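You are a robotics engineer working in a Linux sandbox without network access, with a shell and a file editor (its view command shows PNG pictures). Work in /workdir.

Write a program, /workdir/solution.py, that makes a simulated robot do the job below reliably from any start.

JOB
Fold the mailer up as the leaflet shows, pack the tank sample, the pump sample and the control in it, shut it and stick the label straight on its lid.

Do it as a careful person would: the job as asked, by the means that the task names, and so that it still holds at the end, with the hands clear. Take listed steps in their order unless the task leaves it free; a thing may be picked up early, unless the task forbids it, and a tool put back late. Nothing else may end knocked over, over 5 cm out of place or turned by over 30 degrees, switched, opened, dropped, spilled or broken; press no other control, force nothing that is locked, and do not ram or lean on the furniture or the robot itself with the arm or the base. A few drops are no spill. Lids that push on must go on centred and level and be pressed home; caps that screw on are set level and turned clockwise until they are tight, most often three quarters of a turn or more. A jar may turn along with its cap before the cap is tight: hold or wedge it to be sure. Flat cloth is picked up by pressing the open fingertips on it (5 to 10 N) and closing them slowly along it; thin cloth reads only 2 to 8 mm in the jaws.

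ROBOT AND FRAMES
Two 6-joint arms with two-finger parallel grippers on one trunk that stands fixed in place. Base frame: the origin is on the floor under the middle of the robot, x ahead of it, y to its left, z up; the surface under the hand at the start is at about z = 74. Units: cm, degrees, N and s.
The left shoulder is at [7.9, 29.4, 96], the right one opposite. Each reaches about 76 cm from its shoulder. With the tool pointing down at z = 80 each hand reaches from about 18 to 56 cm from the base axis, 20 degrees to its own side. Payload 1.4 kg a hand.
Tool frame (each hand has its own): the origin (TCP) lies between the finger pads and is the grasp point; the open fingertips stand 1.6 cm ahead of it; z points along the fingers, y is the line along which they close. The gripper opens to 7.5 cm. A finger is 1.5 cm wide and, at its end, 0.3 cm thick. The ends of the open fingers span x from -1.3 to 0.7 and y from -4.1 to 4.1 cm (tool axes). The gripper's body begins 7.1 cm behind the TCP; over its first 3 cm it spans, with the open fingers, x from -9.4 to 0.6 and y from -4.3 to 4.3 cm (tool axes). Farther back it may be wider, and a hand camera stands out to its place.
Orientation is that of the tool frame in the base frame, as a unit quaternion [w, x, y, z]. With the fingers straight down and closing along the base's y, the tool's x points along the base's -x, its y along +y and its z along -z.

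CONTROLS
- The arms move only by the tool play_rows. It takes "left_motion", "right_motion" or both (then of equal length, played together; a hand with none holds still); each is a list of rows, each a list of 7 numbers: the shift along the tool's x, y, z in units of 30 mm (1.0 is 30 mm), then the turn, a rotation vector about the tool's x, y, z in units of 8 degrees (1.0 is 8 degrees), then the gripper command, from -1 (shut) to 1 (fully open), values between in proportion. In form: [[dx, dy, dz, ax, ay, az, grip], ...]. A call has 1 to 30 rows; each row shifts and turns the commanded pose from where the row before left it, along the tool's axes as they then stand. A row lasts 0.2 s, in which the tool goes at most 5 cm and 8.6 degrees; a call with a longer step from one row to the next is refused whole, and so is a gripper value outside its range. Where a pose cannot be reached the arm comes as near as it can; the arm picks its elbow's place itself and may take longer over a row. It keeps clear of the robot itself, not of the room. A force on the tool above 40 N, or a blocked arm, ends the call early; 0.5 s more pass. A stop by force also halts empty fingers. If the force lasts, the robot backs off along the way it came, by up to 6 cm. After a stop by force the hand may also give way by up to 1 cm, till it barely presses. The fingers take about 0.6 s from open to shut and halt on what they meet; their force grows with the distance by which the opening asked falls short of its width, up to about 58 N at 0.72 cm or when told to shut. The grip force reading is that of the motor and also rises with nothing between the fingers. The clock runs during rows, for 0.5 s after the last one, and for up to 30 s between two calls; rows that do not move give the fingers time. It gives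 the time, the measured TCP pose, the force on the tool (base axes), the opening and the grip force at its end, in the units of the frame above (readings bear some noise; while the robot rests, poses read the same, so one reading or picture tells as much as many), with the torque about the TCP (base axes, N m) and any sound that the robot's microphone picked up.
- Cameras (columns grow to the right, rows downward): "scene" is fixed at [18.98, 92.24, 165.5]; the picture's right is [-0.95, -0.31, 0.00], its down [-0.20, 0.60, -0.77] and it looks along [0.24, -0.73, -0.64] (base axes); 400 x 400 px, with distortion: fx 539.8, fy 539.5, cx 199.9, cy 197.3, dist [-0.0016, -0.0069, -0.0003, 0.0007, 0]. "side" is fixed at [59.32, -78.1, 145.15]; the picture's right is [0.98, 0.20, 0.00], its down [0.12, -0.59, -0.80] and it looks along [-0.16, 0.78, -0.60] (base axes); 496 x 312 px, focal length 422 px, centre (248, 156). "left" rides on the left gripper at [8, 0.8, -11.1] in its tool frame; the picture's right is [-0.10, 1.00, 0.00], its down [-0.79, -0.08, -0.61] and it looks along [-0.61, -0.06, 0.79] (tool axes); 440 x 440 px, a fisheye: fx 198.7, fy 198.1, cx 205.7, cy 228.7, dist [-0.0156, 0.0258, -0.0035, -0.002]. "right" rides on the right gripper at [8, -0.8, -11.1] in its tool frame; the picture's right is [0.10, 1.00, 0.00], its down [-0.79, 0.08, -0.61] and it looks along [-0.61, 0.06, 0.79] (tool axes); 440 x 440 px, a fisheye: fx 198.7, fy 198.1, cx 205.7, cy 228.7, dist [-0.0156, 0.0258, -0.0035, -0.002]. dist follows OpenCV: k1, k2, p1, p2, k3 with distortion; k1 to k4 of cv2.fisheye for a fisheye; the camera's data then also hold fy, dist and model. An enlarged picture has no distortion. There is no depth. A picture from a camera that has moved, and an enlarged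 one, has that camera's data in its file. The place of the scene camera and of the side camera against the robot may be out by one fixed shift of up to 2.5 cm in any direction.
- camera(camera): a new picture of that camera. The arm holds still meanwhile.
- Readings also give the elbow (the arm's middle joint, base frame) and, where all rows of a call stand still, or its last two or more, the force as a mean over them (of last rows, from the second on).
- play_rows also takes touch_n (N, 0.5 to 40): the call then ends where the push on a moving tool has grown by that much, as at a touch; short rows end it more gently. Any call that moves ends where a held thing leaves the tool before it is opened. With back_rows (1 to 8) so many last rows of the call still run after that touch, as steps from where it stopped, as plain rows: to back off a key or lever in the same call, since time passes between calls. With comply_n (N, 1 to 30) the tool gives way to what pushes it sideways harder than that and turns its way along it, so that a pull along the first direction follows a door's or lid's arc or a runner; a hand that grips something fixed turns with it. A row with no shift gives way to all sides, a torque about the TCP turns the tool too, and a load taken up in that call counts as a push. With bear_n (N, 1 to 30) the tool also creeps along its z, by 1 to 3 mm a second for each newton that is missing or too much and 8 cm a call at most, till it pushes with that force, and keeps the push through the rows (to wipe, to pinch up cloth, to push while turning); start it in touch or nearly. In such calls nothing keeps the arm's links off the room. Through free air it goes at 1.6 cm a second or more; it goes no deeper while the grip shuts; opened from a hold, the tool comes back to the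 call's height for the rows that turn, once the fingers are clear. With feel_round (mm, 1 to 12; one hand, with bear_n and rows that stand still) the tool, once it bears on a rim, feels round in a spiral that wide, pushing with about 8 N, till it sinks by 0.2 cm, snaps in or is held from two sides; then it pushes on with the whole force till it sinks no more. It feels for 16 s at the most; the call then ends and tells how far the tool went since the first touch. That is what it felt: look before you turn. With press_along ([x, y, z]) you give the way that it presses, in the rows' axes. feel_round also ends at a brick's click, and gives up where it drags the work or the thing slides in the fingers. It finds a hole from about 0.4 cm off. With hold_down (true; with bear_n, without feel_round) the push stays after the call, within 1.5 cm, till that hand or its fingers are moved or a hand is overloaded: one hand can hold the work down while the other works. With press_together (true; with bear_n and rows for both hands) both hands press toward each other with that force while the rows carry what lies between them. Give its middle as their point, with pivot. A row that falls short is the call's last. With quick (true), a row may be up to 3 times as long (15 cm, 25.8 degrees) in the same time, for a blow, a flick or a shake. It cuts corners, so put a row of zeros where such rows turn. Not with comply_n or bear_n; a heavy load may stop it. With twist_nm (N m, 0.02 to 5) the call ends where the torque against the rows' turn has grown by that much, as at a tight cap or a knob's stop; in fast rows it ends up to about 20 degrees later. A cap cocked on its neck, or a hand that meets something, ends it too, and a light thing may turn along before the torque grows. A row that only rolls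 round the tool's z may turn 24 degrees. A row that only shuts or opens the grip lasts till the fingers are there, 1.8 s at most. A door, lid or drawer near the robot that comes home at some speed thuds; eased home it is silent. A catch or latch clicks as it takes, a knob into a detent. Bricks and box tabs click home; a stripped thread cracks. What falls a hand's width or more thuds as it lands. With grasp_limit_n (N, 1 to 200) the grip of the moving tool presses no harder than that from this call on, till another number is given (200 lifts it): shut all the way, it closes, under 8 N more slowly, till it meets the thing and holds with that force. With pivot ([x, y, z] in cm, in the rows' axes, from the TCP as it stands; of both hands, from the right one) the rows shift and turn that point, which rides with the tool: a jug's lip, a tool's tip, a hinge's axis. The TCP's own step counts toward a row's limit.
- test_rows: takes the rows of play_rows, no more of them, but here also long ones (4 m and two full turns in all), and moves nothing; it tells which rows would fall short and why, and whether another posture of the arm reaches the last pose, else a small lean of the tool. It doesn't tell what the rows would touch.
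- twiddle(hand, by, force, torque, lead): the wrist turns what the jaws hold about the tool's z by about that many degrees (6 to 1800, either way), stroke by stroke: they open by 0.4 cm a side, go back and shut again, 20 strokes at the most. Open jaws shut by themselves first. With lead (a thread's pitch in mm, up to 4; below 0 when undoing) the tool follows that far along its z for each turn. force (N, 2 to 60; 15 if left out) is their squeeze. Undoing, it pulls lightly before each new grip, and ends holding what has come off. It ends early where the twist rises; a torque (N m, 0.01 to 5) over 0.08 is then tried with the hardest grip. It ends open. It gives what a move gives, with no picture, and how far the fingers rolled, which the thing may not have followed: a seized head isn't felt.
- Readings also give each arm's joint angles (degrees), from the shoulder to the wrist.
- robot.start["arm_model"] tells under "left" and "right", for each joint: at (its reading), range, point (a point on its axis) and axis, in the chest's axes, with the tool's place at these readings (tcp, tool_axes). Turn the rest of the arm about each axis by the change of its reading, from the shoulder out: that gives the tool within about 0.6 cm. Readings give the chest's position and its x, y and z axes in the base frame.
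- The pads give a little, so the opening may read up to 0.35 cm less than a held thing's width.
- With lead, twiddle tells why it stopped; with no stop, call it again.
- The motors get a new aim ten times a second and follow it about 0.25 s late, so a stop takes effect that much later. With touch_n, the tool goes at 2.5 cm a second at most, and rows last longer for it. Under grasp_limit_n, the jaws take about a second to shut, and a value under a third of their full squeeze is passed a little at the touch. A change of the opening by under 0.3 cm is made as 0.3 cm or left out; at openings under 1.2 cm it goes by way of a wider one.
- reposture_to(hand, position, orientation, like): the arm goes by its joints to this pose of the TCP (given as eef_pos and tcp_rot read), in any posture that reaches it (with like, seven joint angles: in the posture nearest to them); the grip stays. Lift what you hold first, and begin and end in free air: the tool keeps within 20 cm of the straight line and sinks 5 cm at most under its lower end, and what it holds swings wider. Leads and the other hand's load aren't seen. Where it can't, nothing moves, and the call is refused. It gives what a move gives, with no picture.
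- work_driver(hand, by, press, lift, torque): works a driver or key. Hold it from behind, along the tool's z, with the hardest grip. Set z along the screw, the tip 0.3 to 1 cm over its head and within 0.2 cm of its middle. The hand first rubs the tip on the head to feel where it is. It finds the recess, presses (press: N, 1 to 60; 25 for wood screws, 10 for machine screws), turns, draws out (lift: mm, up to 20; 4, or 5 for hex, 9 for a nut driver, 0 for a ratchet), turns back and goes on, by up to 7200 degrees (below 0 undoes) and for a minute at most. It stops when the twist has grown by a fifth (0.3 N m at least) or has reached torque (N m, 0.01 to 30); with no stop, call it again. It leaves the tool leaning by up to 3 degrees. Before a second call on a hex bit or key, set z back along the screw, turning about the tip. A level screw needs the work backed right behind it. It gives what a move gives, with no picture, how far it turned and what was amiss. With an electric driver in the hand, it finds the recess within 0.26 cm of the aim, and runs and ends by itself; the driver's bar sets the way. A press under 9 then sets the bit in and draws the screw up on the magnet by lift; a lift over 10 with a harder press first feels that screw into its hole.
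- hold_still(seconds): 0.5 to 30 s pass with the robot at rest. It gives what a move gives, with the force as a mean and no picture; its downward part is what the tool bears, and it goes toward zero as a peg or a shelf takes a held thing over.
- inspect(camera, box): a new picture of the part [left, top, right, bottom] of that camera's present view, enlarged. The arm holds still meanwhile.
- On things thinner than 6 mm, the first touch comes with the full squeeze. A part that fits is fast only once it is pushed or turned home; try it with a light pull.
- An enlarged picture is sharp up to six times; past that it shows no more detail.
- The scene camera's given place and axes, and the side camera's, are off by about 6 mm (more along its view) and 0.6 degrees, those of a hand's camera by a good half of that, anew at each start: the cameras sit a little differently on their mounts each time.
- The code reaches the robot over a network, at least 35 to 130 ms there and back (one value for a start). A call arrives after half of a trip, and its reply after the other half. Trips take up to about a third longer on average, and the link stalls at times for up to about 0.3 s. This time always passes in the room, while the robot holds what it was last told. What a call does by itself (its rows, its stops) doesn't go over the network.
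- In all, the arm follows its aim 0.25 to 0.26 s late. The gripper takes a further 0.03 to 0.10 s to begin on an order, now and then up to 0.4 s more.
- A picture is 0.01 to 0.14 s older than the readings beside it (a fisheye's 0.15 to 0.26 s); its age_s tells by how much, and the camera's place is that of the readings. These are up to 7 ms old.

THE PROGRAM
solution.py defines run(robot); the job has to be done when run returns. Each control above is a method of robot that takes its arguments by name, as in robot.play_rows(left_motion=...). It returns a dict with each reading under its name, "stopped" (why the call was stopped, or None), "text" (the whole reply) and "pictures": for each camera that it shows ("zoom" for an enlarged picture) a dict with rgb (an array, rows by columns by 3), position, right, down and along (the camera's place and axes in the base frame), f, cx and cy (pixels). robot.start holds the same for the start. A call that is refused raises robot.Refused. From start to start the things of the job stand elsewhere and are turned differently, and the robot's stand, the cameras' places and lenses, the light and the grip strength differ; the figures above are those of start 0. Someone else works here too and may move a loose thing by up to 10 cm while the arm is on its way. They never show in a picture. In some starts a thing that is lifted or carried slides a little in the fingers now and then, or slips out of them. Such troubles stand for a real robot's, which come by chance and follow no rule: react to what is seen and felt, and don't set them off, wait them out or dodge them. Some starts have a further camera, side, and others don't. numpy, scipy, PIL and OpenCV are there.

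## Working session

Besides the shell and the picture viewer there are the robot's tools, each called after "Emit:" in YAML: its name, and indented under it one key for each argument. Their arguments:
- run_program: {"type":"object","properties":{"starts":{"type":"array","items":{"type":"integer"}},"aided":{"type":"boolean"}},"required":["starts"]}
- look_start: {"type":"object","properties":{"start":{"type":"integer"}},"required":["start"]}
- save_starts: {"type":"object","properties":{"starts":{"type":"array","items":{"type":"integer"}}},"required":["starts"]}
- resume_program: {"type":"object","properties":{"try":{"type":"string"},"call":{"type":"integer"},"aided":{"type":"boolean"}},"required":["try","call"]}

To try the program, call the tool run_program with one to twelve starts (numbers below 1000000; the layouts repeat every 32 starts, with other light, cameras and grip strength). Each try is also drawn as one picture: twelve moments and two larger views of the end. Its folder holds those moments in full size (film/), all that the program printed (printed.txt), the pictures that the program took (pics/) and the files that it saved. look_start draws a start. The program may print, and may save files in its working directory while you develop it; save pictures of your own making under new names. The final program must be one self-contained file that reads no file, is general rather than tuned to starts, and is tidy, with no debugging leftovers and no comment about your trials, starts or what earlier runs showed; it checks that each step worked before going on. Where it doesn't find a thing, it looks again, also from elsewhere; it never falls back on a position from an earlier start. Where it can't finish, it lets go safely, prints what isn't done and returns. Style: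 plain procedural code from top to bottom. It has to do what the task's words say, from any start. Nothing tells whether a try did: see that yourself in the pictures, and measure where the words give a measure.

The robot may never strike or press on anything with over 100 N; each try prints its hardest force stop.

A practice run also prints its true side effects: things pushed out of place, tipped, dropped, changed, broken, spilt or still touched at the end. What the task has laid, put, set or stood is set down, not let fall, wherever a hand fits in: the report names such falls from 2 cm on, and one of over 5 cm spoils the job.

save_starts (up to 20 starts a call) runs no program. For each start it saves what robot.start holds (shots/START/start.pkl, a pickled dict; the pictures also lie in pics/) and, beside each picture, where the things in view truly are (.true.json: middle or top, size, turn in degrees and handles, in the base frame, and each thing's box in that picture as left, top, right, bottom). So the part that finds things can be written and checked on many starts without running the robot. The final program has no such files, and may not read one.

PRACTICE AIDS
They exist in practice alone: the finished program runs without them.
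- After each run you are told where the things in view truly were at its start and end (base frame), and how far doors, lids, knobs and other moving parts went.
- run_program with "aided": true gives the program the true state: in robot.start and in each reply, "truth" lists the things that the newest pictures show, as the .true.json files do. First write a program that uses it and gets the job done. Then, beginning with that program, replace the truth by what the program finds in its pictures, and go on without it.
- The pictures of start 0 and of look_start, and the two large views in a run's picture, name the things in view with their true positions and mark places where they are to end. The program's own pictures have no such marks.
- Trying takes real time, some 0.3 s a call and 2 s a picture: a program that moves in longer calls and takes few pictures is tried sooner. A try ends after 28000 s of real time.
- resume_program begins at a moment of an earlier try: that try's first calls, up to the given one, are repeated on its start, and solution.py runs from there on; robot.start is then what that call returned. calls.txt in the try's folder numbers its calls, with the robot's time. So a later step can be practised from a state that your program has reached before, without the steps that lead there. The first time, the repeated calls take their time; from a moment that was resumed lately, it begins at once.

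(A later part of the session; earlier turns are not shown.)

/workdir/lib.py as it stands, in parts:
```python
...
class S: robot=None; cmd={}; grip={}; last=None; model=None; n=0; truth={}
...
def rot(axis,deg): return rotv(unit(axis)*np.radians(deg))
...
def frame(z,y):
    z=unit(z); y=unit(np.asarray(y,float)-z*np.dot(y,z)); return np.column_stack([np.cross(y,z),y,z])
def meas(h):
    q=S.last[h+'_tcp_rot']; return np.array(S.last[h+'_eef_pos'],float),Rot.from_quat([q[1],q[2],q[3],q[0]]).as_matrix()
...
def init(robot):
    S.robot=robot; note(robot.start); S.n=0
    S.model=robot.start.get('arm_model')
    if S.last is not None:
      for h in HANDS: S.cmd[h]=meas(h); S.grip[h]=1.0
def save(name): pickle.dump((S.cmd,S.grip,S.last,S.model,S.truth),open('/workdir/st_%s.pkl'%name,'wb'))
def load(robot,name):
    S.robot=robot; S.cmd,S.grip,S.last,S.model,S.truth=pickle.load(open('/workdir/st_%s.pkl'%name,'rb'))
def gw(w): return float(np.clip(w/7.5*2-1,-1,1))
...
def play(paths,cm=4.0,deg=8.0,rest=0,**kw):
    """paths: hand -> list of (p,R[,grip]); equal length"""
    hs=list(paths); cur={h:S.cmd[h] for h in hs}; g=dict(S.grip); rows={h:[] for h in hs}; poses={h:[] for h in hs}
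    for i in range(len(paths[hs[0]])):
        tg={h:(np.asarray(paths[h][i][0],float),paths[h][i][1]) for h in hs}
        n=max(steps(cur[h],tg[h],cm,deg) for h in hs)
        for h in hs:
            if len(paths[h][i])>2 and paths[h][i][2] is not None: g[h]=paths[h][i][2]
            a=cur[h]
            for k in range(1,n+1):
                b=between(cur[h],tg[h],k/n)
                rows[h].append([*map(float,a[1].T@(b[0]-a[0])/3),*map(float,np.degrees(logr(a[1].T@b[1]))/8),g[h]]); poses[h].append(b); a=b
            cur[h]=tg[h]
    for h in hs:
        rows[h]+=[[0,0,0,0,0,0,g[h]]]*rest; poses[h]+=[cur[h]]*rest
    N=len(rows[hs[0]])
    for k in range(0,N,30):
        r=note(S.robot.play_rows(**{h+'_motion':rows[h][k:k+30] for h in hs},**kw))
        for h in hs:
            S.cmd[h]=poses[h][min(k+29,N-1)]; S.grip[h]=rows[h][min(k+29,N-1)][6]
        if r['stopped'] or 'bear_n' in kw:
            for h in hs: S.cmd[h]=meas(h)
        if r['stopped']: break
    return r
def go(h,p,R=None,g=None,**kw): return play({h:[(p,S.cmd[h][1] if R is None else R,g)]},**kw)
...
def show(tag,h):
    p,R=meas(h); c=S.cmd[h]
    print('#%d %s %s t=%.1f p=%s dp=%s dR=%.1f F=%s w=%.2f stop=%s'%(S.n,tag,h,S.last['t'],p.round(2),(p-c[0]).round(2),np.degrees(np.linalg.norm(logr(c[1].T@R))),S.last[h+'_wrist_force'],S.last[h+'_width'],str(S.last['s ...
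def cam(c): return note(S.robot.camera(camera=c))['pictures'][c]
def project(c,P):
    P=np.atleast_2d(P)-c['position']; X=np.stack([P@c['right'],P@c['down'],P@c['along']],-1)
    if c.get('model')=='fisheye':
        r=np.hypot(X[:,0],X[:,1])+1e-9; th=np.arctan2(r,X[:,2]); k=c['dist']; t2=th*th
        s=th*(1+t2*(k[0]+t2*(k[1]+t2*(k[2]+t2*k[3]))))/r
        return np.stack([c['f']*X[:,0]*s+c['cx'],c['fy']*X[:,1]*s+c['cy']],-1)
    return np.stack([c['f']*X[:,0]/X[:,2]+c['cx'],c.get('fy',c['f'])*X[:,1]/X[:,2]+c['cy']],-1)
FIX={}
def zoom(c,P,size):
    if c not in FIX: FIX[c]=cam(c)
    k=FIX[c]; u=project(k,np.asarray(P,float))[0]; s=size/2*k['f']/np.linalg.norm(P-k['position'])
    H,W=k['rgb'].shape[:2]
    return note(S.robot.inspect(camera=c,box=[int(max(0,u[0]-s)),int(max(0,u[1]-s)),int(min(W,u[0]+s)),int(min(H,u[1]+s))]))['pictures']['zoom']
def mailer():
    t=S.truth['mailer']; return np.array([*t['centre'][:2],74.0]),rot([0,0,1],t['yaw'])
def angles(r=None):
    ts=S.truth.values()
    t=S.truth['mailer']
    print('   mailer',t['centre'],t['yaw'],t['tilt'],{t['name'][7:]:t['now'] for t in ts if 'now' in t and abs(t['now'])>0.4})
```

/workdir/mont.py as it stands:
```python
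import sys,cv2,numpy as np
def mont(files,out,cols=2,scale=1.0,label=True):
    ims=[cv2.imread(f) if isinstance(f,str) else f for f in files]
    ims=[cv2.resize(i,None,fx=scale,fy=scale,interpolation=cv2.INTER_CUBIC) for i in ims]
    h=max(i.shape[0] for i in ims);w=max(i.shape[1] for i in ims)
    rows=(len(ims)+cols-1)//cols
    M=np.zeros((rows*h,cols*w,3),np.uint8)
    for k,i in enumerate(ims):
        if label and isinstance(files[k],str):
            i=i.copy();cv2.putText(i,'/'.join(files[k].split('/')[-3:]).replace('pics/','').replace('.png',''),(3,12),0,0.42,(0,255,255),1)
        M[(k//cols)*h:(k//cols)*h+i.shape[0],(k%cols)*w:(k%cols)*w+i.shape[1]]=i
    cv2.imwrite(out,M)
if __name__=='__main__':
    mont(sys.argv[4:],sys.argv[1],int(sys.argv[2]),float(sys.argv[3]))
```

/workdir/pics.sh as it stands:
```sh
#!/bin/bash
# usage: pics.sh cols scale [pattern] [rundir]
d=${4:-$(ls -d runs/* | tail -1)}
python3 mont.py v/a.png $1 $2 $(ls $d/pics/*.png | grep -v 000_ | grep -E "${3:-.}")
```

View /workdir/v/a.png

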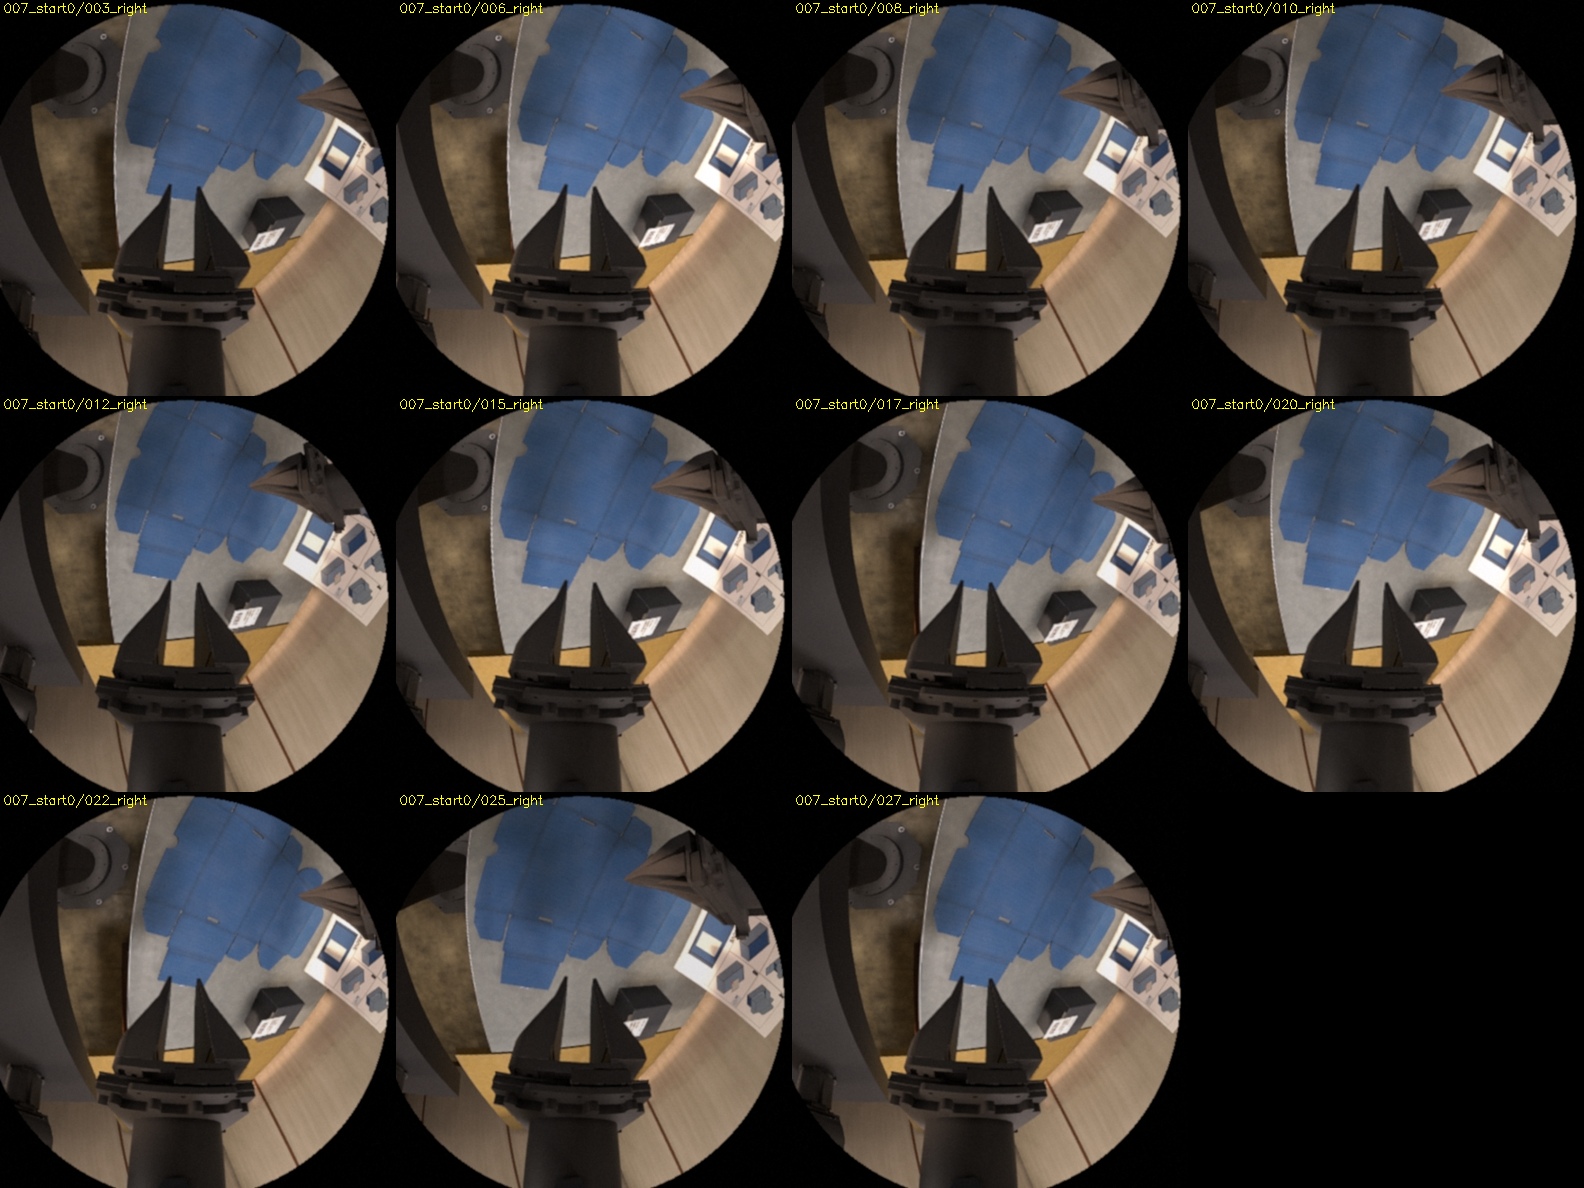

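```bash
cd /workdir; cat >> lib.py <<'E'
STD=('t','chest position','chest axes')
def extra(r):
    return [l for l in r['text'].split('\n') if not (l.split(':')[0] in STD or l.startswith(('left_','right_')) or 'joints allow' in l)]
E
cat > solution.py <<'E'
import sys; sys.path.insert(0,'/workdir')
from lib import *
def run(robot):
    init(robot); FIX.update({c:robot.start['pictures'][c] for c in ('scene','side')})
    o,M=mailer(); W=lambda x,y,z=0:o+M@np.array([x,y,z],float)
    ex,ey,ez=M.T
    t=np.radians(22)
    Rl=frame(-ez+0.7*ex,-ex); Rr=frame(-ez*np.cos(t)+ey*np.sin(t),ey)
    w=2.0
    tip=np.array([-0.3,-w/2,1.6])
    T=lambda P,R=Rr:(P-R@tip,R,gw(w))
    X=3
    old=robot.play_rows
    def pr(**k):
        print(robot.test_rows(**k))
        r=old(**k); print(r['text'],[k for k in r]); return r
    robot.play_rows=pr
    play({'left':[(W(X-1,7,8),Rl,-0.98),(W(X-1,7,2.5),Rl),(W(X-1,7,-0.5),Rl)],'right':[T(W(X,-12.5,10)),T(W(X,-12.5,2)),T(W(X,-12.5,-0.2))]}); show('over','left'); show('over','right')
    cam('scene');cam('side')
E
```

```text
(no output)
```

Emit:
run_program:
  starts: [0]

```text
start 0: the program crashed; ended at 0 s after 0 calls; force stops 0; side effects: none; picture: runs/008_start0/film.png
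truly, at the start (base frame, cm): mailer middle [38.9, -0.7, 74.1], turned -102.0 degrees; tank sample middle [42.1, 31.8, 75.7], turned -121.0 degrees; mailer inside top [39.3, -0.8, 74.3], turned -102.0 degrees; pump sample middle [55.2, 18.7, 75.7], turned -37.0 degrees; control middle [60.1, 28.1, 75.7], turned -14.0 degrees; label middle [55.5, -27.8, 81.5], turned -85.0 degrees; mailer left inner wall middle [42.7, 17.0, 74.1], turned to -0.0 degrees (shut 90.0, open 0.0); mailer left wall top middle [42.0, 13.9, 74.1], turned to -0.0 degrees (shut 90.0, open 0.0); mailer left front ear middle [33.4, 11.4, 74.1], turned to -0.0 degrees (shut 90.0, open 0.0); mailer left outer wall middle [41.3, 10.8, 74.1], turned to -0.0 degrees (shut 90.0, open 0.0); mailer left back ear middle [48.9, 8.1, 74.1], turned to 0.0 degrees (shut 90.0, open 0.0); mailer front wall middle [31.0, 1.0, 74.1], turned to 0.0 degrees (shut 90.0, open 0.0); mailer left lid wing middle [56.6, 5.5, 74.1], turned to 0.0 degrees (shut 90.0, open 0.0); mailer back wall middle [46.8, -2.4, 74.1], turned to -0.0 degrees (shut 90.0, open 0.0); mailer lid middle [54.5, -4.1, 74.1], turned to -0.0 degrees (shut 90.0, open 0.0); white lead middle [38.4, 49.0, 74.2]
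truly, at the end (base frame, cm): mailer middle [38.9, -0.7, 74.1], turned -102.0 degrees; tank sample middle [42.1, 31.8, 75.7], turned -121.0 degrees; mailer inside top [39.3, -0.8, 74.3], turned -102.0 degrees; pump sample middle [55.2, 18.7, 75.7], turned -37.0 degrees; control middle [60.1, 28.1, 75.7], turned -14.0 degrees; label middle [55.5, -27.8, 81.5], turned -85.0 degrees; mailer left inner wall middle [42.7, 17.0, 74.1], turned to -0.0 degrees (shut 90.0, open 0.0); mailer left wall top middle [42.0, 13.9, 74.1], turned to -0.0 degrees (shut 90.0, open 0.0); mailer left front ear middle [33.4, 11.4, 74.1], turned to -0.0 degrees (shut 90.0, open 0.0); mailer left outer wall middle [41.3, 10.8, 74.1], turned to -0.0 degrees (shut 90.0, open 0.0); mailer left back ear middle [48.9, 8.1, 74.1], turned to 0.0 degrees (shut 90.0, open 0.0); mailer front wall middle [31.0, 1.0, 74.1], turned to 0.0 degrees (shut 90.0, open 0.0); mailer left lid wing middle [56.6, 5.5, 74.1], turned to 0.0 degrees (shut 90.0, open 0.0); mailer back wall middle [46.8, -2.4, 74.1], turned to -0.0 degrees (shut 90.0, open 0.0); mailer lid middle [54.5, -4.1, 74.1], turned to -0.0 degrees (shut 90.0, open 0.0); white lead middle [38.4, 49.0, 74.2]
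truly, parts that move: mailer left inner wall turns from 90 (shut) to 0 (open) degrees: -0 at the start, -0 to -0 on the way, -0 at the end; mailer left wall top turns from 90 (shut) to 0 (open) degrees: -0 at the start, -0 to -0 on the way, -0 at the end; mailer left front ear turns from 90 (shut) to 0 (open) degrees: -0 at the start, -0 to -0 on the way, -0 at the end; mailer left outer wall turns from 90 (shut) to 0 (open) degrees: -0 at the start, -0 to -0 on the way, -0 at the end; mailer left back ear turns from 90 (shut) to 0 (open) degrees: 0 at the start, 0 to 0 on the way, 0 at the end; mailer front wall turns from 90 (shut) to 0 (open) degrees: 0 at the start, 0 to 0 on the way, 0 at the end; mailer left lid wing turns from 90 (shut) to 0 (open) degrees: 0 at the start, 0 to 0 on the way, 0 at the end; mailer back wall turns from 90 (shut) to 0 (open) degrees: -0 at the start, -0 to -0 on the way, -0 at the end
Traceback (most recent call last):
  File "solution.py", line 5, in run
    o,M=mailer(); W=lambda x,y,z=0:o+M@np.array([x,y,z],float)
        ~~~~~~^^
  File "/workdir/lib.py", line 74, in mailer
    t=S.truth['mailer']; return np.array([*t['centre'][:2],74.0]),rot([0,0,1],t['yaw'])
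      ~~~~~~~^^^^^^^^^^
KeyError: 'mailer'
```

```bash
cd /workdir; ./pics.sh 2 1.3
```

```text
Traceback (most recent call last):
  File "/workdir/mont.py", line 14, in <module>
    mont(sys.argv[4:],sys.argv[1],int(sys.argv[2]),float(sys.argv[3]))
    ~~~~^^^^^^^^^^^^^^^^^^^^^^^^^^^^^^^^^^^^^^^^^^^^^^^^^^^^^^^^^^^^^^
  File "/workdir/mont.py", line 5, in mont
    h=max(i.shape[0] for i in ims);w=max(i.shape[1] for i in ims)
ValueError: max() iterable argument is empty
```

View /workdir/v/a.png

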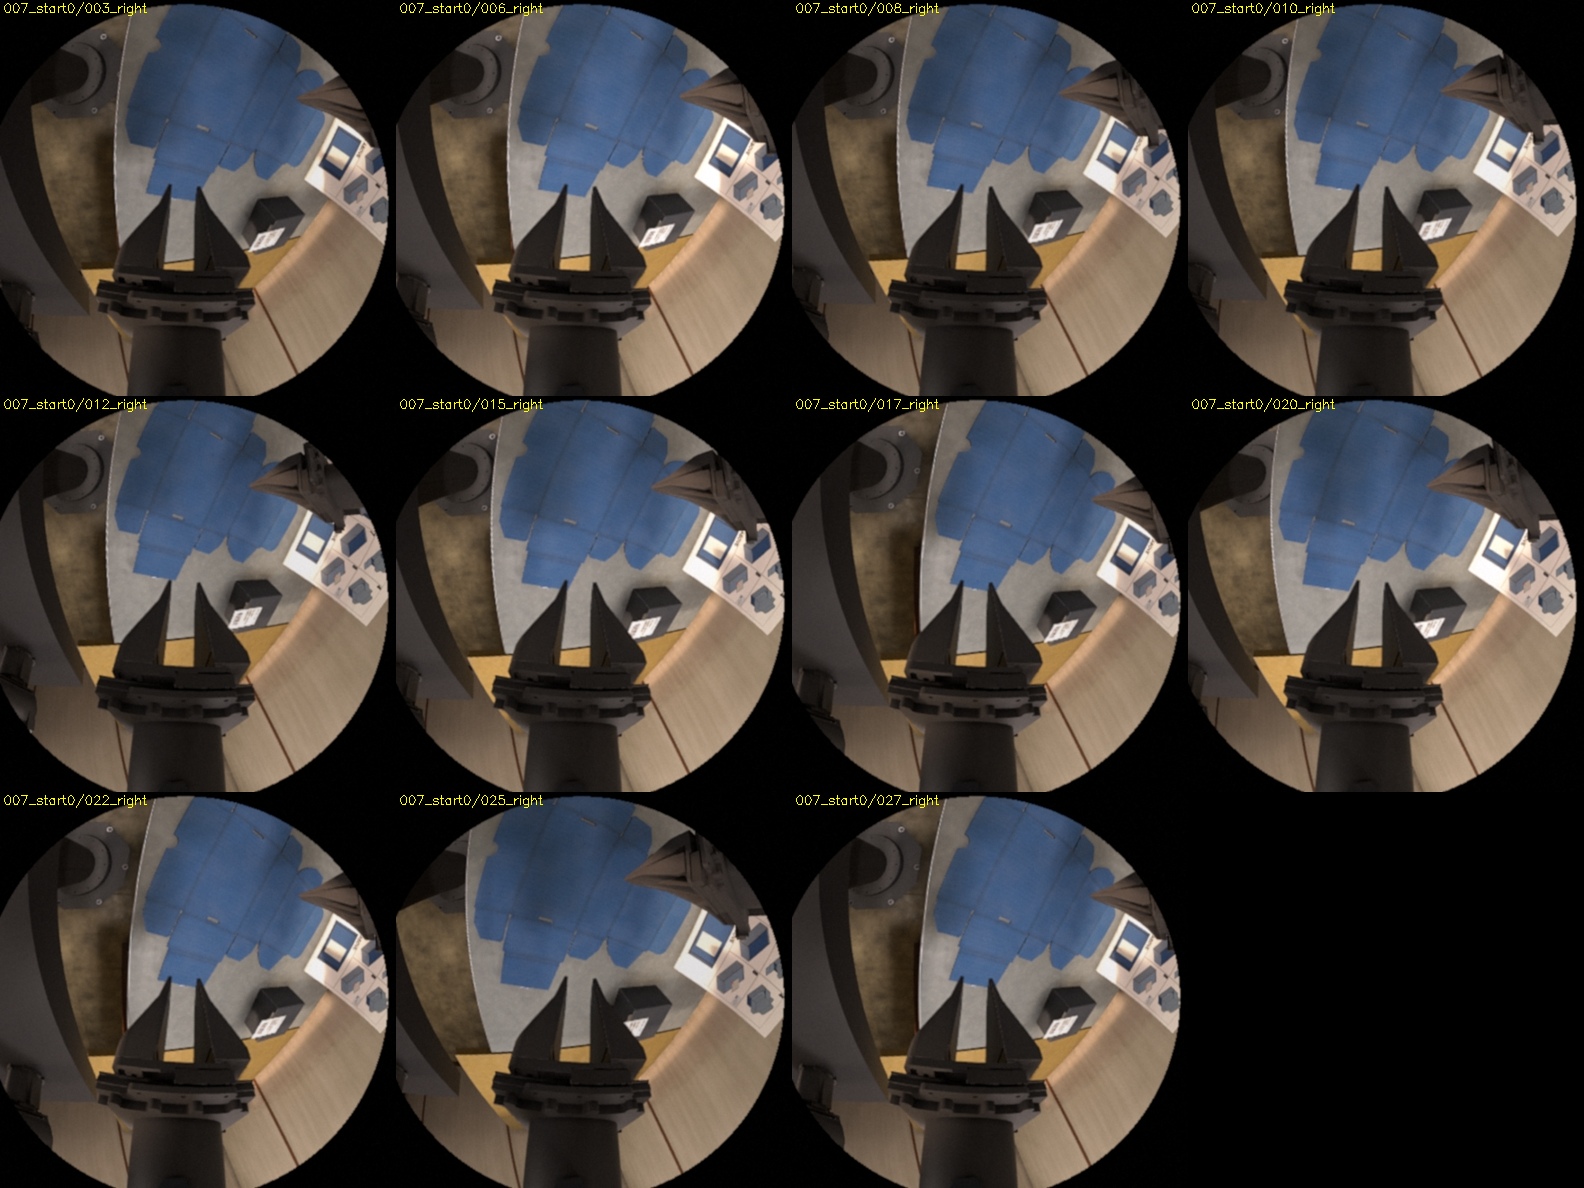

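```bash
cd /workdir; python3 - <<'E'
s=open('lib.py').read()
s=s.replace("""        if r['stopped'] or 'bear_n' in kw:
""","""        if extra(r): print('   !',S.n,extra(r))
        if r['stopped'] or 'bear_n' in kw:
""")
open('lib.py','w').write(s)
E
cat > solution.py <<'E'
import sys; sys.path.insert(0,'/workdir')
from lib import *
def run(robot):
    init(robot); FIX.update({c:robot.start['pictures'][c] for c in ('scene','side')})
    o,M=mailer(); W=lambda x,y,z=0:o+M@np.array([x,y,z],float)
    ex,ey,ez=M.T
    t=np.radians(22)
    Rl=frame(-ez+0.7*ex,-ex); Rr=frame(-ez*np.cos(t)+ey*np.sin(t),-ey)
    w=2.0
    tip=np.array([-0.3,w/2,1.6])
    T=lambda P,R=Rr:(P-R@tip,R,gw(w))
    X=3
    play({'left':[(W(X-1,7,8),Rl,-0.98),(W(X-1,7,2.5),Rl),(W(X-1,7,-0.5),Rl)],'right':[T(W(X,-12.5,10)),T(W(X,-12.5,2)),T(W(X,-12.5,-0.2))]}); show('over','left'); show('over','right')
    def tp(): p,R=meas('right'); print('    tip',(M.T@(p+R@tip-o)).round(2))
    tp()
    if meas('right')[0][2]>78: cam('scene'); return
    go('right',*T(W(X,-10.2,-0.2)),cm=0.7); show('slide','right'); tp()
    cam('right'); angles()
    L=5.1
    arc=lambda a,L=L:W(X,-5.15-L*np.cos(np.radians(a)),L*np.sin(np.radians(a)))
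    for seg in ((5,10,15,20),(25,30,35,40),(50,60)):
        play({'right':[T(arc(a)) for a in seg]},cm=0.5); show('lift %s'%seg[-1],'right'); tp(); cam('right'); angles()
    go('right',*T(arc(60,8))); cam('right'); angles()
    for a in (60,90,120):
        play({'right':[T(W(X,-13,4)),T(W(X,-13,0.5)),T(arc(10,4.2))]+[T(arc(b,4.2)) for b in range(20,a+1,10)]},cm=2); show('push %s'%a,'right'); tp(); cam('right'); angles()
        play({'right':[T(arc(b,4.2)) for b in range(a-10,10,-10)]+[T(W(X,-13,1))]},cm=2); cam('right'); angles()
    save('a')
E
```

```text
(no output)
```

Emit:
run_program:
  starts: [0]
  aided: true

```text
start 0: the program ran to its end; ended at 28 s after 23 calls; force stops 0; side effects: lab box front is still touched; lab box back is still touched; picture: runs/009_start0/film.png
truly, at the start (base frame, cm): mailer middle [38.9, -0.7, 74.1], turned -102.0 degrees; tank sample middle [42.1, 31.8, 75.7], turned -121.0 degrees; mailer inside top [39.3, -0.8, 74.3], turned -102.0 degrees; pump sample middle [55.2, 18.7, 75.7], turned -37.0 degrees; control middle [60.1, 28.1, 75.7], turned -14.0 degrees; label middle [55.5, -27.8, 81.5], turned -85.0 degrees; mailer left inner wall middle [42.7, 17.0, 74.1], turned to -0.0 degrees (shut 90.0, open 0.0); mailer left wall top middle [42.0, 13.9, 74.1], turned to -0.0 degrees (shut 90.0, open 0.0); mailer left front ear middle [33.4, 11.4, 74.1], turned to -0.0 degrees (shut 90.0, open 0.0); mailer left outer wall middle [41.3, 10.8, 74.1], turned to -0.0 degrees (shut 90.0, open 0.0); mailer left back ear middle [48.9, 8.1, 74.1], turned to 0.0 degrees (shut 90.0, open 0.0); mailer front wall middle [31.0, 1.0, 74.1], turned to 0.0 degrees (shut 90.0, open 0.0); mailer left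 lid wing middle [56.6, 5.5, 74.1], turned to 0.0 degrees (shut 90.0, open 0.0); mailer back wall middle [46.8, -2.4, 74.1], turned to -0.0 degrees (shut 90.0, open 0.0); mailer lid middle [54.5, -4.1, 74.1], turned to -0.0 degrees (shut 90.0, open 0.0); white lead middle [38.4, 49.0, 74.2]
truly, at the end (base frame, cm): mailer middle [39.8, -1.7, 74.2], turned -101.0 degrees; tank sample middle [42.1, 31.8, 75.7], turned -121.0 degrees; mailer inside top [40.2, -1.8, 74.3], turned -101.0 degrees; pump sample middle [55.2, 18.7, 75.7], turned -37.0 degrees; control middle [60.1, 28.1, 75.7], turned -14.0 degrees; label middle [55.5, -27.8, 81.5], turned -85.0 degrees; mailer back wall middle [47.7, -3.3, 74.1], turned to 0.0 degrees (shut 90.0, open 0.0); mailer front wall middle [32.0, -0.2, 74.2], turned to -0.1 degrees (shut 90.0, open 0.0); mailer right front ear middle [30.0, -10.7, 74.2], turned to 0.1 degrees (shut 90.0, open 0.0); mailer lid middle [55.5, -4.8, 74.2], turned to 0.0 degrees (shut 90.0, open 0.0); mailer right back ear middle [45.5, -13.8, 74.2], turned to 0.2 degrees (shut 90.0, open 0.0); mailer left back ear middle [49.6, 7.3, 74.2], turned to 0.0 degrees (shut 90.0, open 0.0); mailer right outer wall middle [37.6, -13.2, 74.2], turned to 0.0 degrees (shut 90.0, open 0.0); mailer right lid wing middle [53.6, -14.4, 74.2], turned to 0.0 degrees (shut 90.0, open 0.0); mailer left front ear middle [34.1, 10.3, 74.2], turned to 0.0 degrees (shut 90.0, open 0.0); mailer left lid wing middle [57.4, 4.9, 74.2], turned to 0.2 degrees (shut 90.0, open 0.0)
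truly, parts that move: mailer left inner wall turns from 90 (shut) to 0 (open) degrees: -0 at the start, -0 to -0 on the way, -0 at the end; mailer left wall top turns from 90 (shut) to 0 (open) degrees: -0 at the start, -0 to -0 on the way, -0 at the end; mailer left front ear turns from 90 (shut) to 0 (open) degrees: -0 at the start, -0 to -0 on the way, 0 at the end; mailer left outer wall turns from 90 (shut) to 0 (open) degrees: -0 at the start, -0 to -0 on the way, -0 at the end; mailer left back ear turns from 90 (shut) to 0 (open) degrees: 0 at the start, 0 to 0 on the way, 0 at the end; mailer front wall turns from 90 (shut) to 0 (open) degrees: 0 at the start, -0.1 to 0 on the way, -0.1 at the end; mailer left lid wing turns from 90 (shut) to 0 (open) degrees: 0 at the start, 0 to 0.2 on the way, 0.2 at the end; mailer back wall turns from 90 (shut) to 0 (open) degrees: -0 at the start, -0 to 0.1 on the way, 0 at the end
#1 over left t=3.8 p=[45.69 -4.43 75.64] dp=[ 0.36 -0.32  2.14] dR=1.7 F=[-1.8, 2.2, 3.9] w=0.00 stop=None
#1 over right t=3.8 p=[26.08 -1.21 76.34] dp=[-0.23  0.19  0.68] dR=0.3 F=[-0.8, 1.6, 6.5] w=2.03 stop=None
    tip [  2.86 -12.77   0.48]
#2 slide right t=5.1 p=[26.79 -1.4  76.26] dp=[-1.77  0.48  0.6 ] dR=3.4 F=[-6.7, 0.7, 6.2] w=2.07 stop=None
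    tip [  2.91 -12.14   0.42]
   mailer [39.0, -1.0, 74.2] -102.0 0 {}
#4 lift 20 right t=6.7 p=[28.29 -1.98 77.05] dp=[-0.52 -0.05 -0.55] dR=1.4 F=[0.6, -0.3, -1.5] w=2.03 stop=None
    tip [  3.17 -10.48   1.2 ]
   mailer [39.0, -1.0, 74.2] -102.0 0 {}
#6 lift 40 right t=8.2 p=[29.25 -2.16 78.64] dp=[-0.43 -0.05 -0.5 ] dR=1.3 F=[-0.2, 1.5, -2.2] w=2.03 stop=None
    tip [ 3.15 -9.5   2.79]
   mailer [39.0, -1.0, 74.1] -102.0 0 {}
#8 lift 60 right t=9.6 p=[30.62 -2.36 79.85] dp=[-0.38  0.04 -0.42] dR=1.0 F=[-3.7, -5.0, 0.1] w=2.03 stop=None
    tip [ 3.06 -8.11  4.  ]
   mailer [39.0, -1.0, 74.1] -102.0 0 {}
   ! 10 ['right hand out of reach, approached as far as the arm can: row 1 (row 1: the arm would meet the other arm; short by 2.1 cm and 0.0 degrees)']
   mailer [39.0, -1.0, 74.1] -102.0 0 {}
#12 push 60 right t=13.4 p=[31.77 -2.61 77.24] dp=[ 0.33 -0.12 -2.26] dR=1.6 F=[-2.1, -1.3, -2.1] w=2.03 stop=None
    tip [ 3.05 -6.96  1.39]
   mailer [40.2, -1.6, 74.2] -101.0 0 {}
   mailer [39.8, -1.5, 74.2] -101.0 0 {}
#16 push 90 right t=18.6 p=[33.84 -2.86 77.95] dp=[ 0.34  0.07 -2.11] dR=1.3 F=[-4.4, -5.9, 0.4] w=2.03 stop=None
    tip [ 2.86 -4.87  2.1 ]
   mailer [40.2, -1.7, 74.2] -101.0 0 {}
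   mailer [39.8, -1.6, 74.2] -101.0 0 {}
#20 push 120 right t=25.0 p=[35.83 -3.6  77.85] dp=[ 0.28 -0.24 -1.65] dR=1.1 F=[-1.4, -0.1, 1.8] w=2.03 stop=None
    tip [ 3.18 -2.76  2.  ]
   mailer [40.2, -1.8, 74.2] -101.0 0 {}
   mailer [39.8, -1.7, 74.2] -101.0 0 {}
```

```bash
cd /workdir; cat > solution.py <<'E'
import sys; sys.path.insert(0,'/workdir')
from lib import *
def run(robot):
    init(robot); FIX.update({c:robot.start['pictures'][c] for c in ('scene','side')})
    o,M=mailer(); W=lambda x,y,z=0:o+M@np.array([x,y,z],float)
    for x in (-13,0,13):
        for y in (-5,7,19):
            zoom('side',W(x,y),17)
    zoom('side',np.array([64,-31,79.]),16)
    zoom('scene',np.array([64,-31,79.]),18)
    zoom('side',np.array([43.8,19,76.]),10)
    zoom('scene',np.array([54.7,17.8,76.]),10)
E
```

```text
(no output)
```

Emit:
run_program:
  starts: [4]
  aided: true

```text
start 4: the program ran to its end; ended at 1 s after 13 calls; force stops 0; side effects: none; picture: runs/010_start4/film.png
truly, at the start (base frame, cm): mailer middle [48.0, -4.9, 74.1], turned -124.0 degrees; tank sample middle [43.8, 19.0, 75.7], turned 101.0 degrees; mailer inside top [48.4, -5.1, 74.3], turned -124.0 degrees; pump sample middle [65.1, 29.9, 75.7], turned 41.0 degrees; control middle [54.7, 17.8, 75.7], turned -39.0 degrees; label middle [61.9, -31.1, 81.5], turned -90.0 degrees; white lead middle [48.4, 49.0, 74.2]; mailer right inner wall middle [38.0, -20.0, 74.1], turned to -0.0 degrees (shut 90.0, open 0.0); red lead middle [48.4, 61.0, 74.2]; mailer right wall top middle [39.8, -17.4, 74.1], turned to -0.0 degrees (shut 90.0, open 0.0); mailer right back ear middle [48.7, -18.2, 74.1], turned to 0.0 degrees (shut 90.0, open 0.0); label feeder middle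 [66.2, -31.0, 77.7], turned -90.0 degrees; mailer right lid wing middle [55.9, -21.9, 74.1], turned to 0.0 degrees (shut 90.0, open 0.0); mailer right outer wall middle [41.5, -14.7, 74.1], turned to -0.0 degrees (shut 90.0, open 0.0); white plug middle [60.4, 46.8, 74.6], turned -90.0 degrees; white plug middle [60.4, 51.2, 74.6], turned -90.0 degrees
truly, at the end (base frame, cm): mailer middle [48.0, -4.9, 74.1], turned -124.0 degrees; tank sample middle [43.8, 19.0, 75.7], turned 101.0 degrees; mailer inside top [48.4, -5.1, 74.3], turned -124.0 degrees; pump sample middle [65.1, 29.9, 75.7], turned 41.0 degrees; control middle [54.7, 17.8, 75.7], turned -39.0 degrees; label middle [61.9, -31.1, 81.5], turned -90.0 degrees; white lead middle [48.4, 49.0, 74.2]; mailer right inner wall middle [38.0, -20.0, 74.1], turned to -0.0 degrees (shut 90.0, open 0.0); red lead middle [48.4, 61.0, 74.2]; mailer right wall top middle [39.8, -17.4, 74.1], turned to -0.0 degrees (shut 90.0, open 0.0); mailer right back ear middle [48.7, -18.2, 74.1], turned to 0.0 degrees (shut 90.0, open 0.0); label feeder middle [66.2, -31.0, 77.7], turned -90.0 degrees; mailer right lid wing middle [55.9, -21.9, 74.1], turned to 0.0 degrees (shut 90.0, open 0.0); mailer right outer wall middle [41.5, -14.7, 74.1], turned to -0.0 degrees (shut 90.0, open 0.0); white plug middle [60.4, 46.8, 74.6], turned -90.0 degrees; white plug middle [60.4, 51.2, 74.6], turned -90.0 degrees
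truly, parts that move: mailer right inner wall turns from 90 (shut) to 0 (open) degrees: -0 at the start, -0 to -0 on the way, -0 at the end; mailer right wall top turns from 90 (shut) to 0 (open) degrees: -0 at the start, -0 to -0 on the way, -0 at the end; mailer right back ear turns from 90 (shut) to 0 (open) degrees: 0 at the start, 0 to 0 on the way, 0 at the end; mailer right lid wing turns from 90 (shut) to 0 (open) degrees: 0 at the start, 0 to 0 on the way, 0 at the end; mailer right outer wall turns from 90 (shut) to 0 (open) degrees: -0 at the start, -0 to -0 on the way, -0 at the end
```

```bash
cd /workdir; cat >> lib.py <<'E'
def loadpic(f):
    import json
    f=f.replace('.png','').replace('.json',''); c=json.load(open(f+'.json'))
    for k in ('position','right','down','along','dist'):
        if k in c: c[k]=np.array(c[k],float)
    c['rgb']=cv2.imread(f+'.png')[:,:,::-1].copy(); return c
E
python3 - <<'E'
from lib import *
d='runs/010_start4/pics/'
o=np.array([48,-4.9,74.3]);M=rot([0,0,1],-124)
sc=28;xs=np.arange(-24,24,1/sc);ys=np.arange(28,-13,-1/sc)
X,Y=np.meshgrid(xs,ys);P=o+X.reshape(-1,1)*M[:,0]+Y.reshape(-1,1)*M[:,1]
acc=np.zeros(X.shape+(3,));ws=np.zeros(X.shape)
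for i in range(1,10):
    c=loadpic(d+'%03d_zoom'%i);u=project(c,P).reshape(X.shape+(2,)).astype(np.float32)
    im=cv2.remap(c['rgb'],u[...,0],u[...,1],cv2.INTER_CUBIC)
    w=np.clip(np.minimum(np.minimum(u[...,0],495-u[...,0]),np.minimum(u[...,1],311-u[...,1]))-2,0,50)
    acc+=im*w[...,None];ws+=w
im=(acc/np.maximum(ws,1e-6)[...,None]).astype(np.uint8)
np.save('v/flat.npy',im)
im=np.clip((im.astype(float)-40)*1.7,0,255).astype(np.uint8)[:,:,::-1].copy()
for x in range(-24,24,2):
    cv2.putText(im,str(x),(int((x+24)*sc),12),0,.4,(0,255,255))
    for y in range(-12,28,2): cv2.circle(im,(int((x+24)*sc),int((28-y)*sc)),1,(0,0,255),-1)
for y in range(-12,28,2): cv2.putText(im,str(y),(0,int((28-y)*sc)),0,.4,(0,255,255))
cv2.imwrite('v/a.png',im)
E
python3 mont.py v/b.png 2 1 runs/010_start4/pics/01[0-3]_zoom.png
```

```text
(no output)
```

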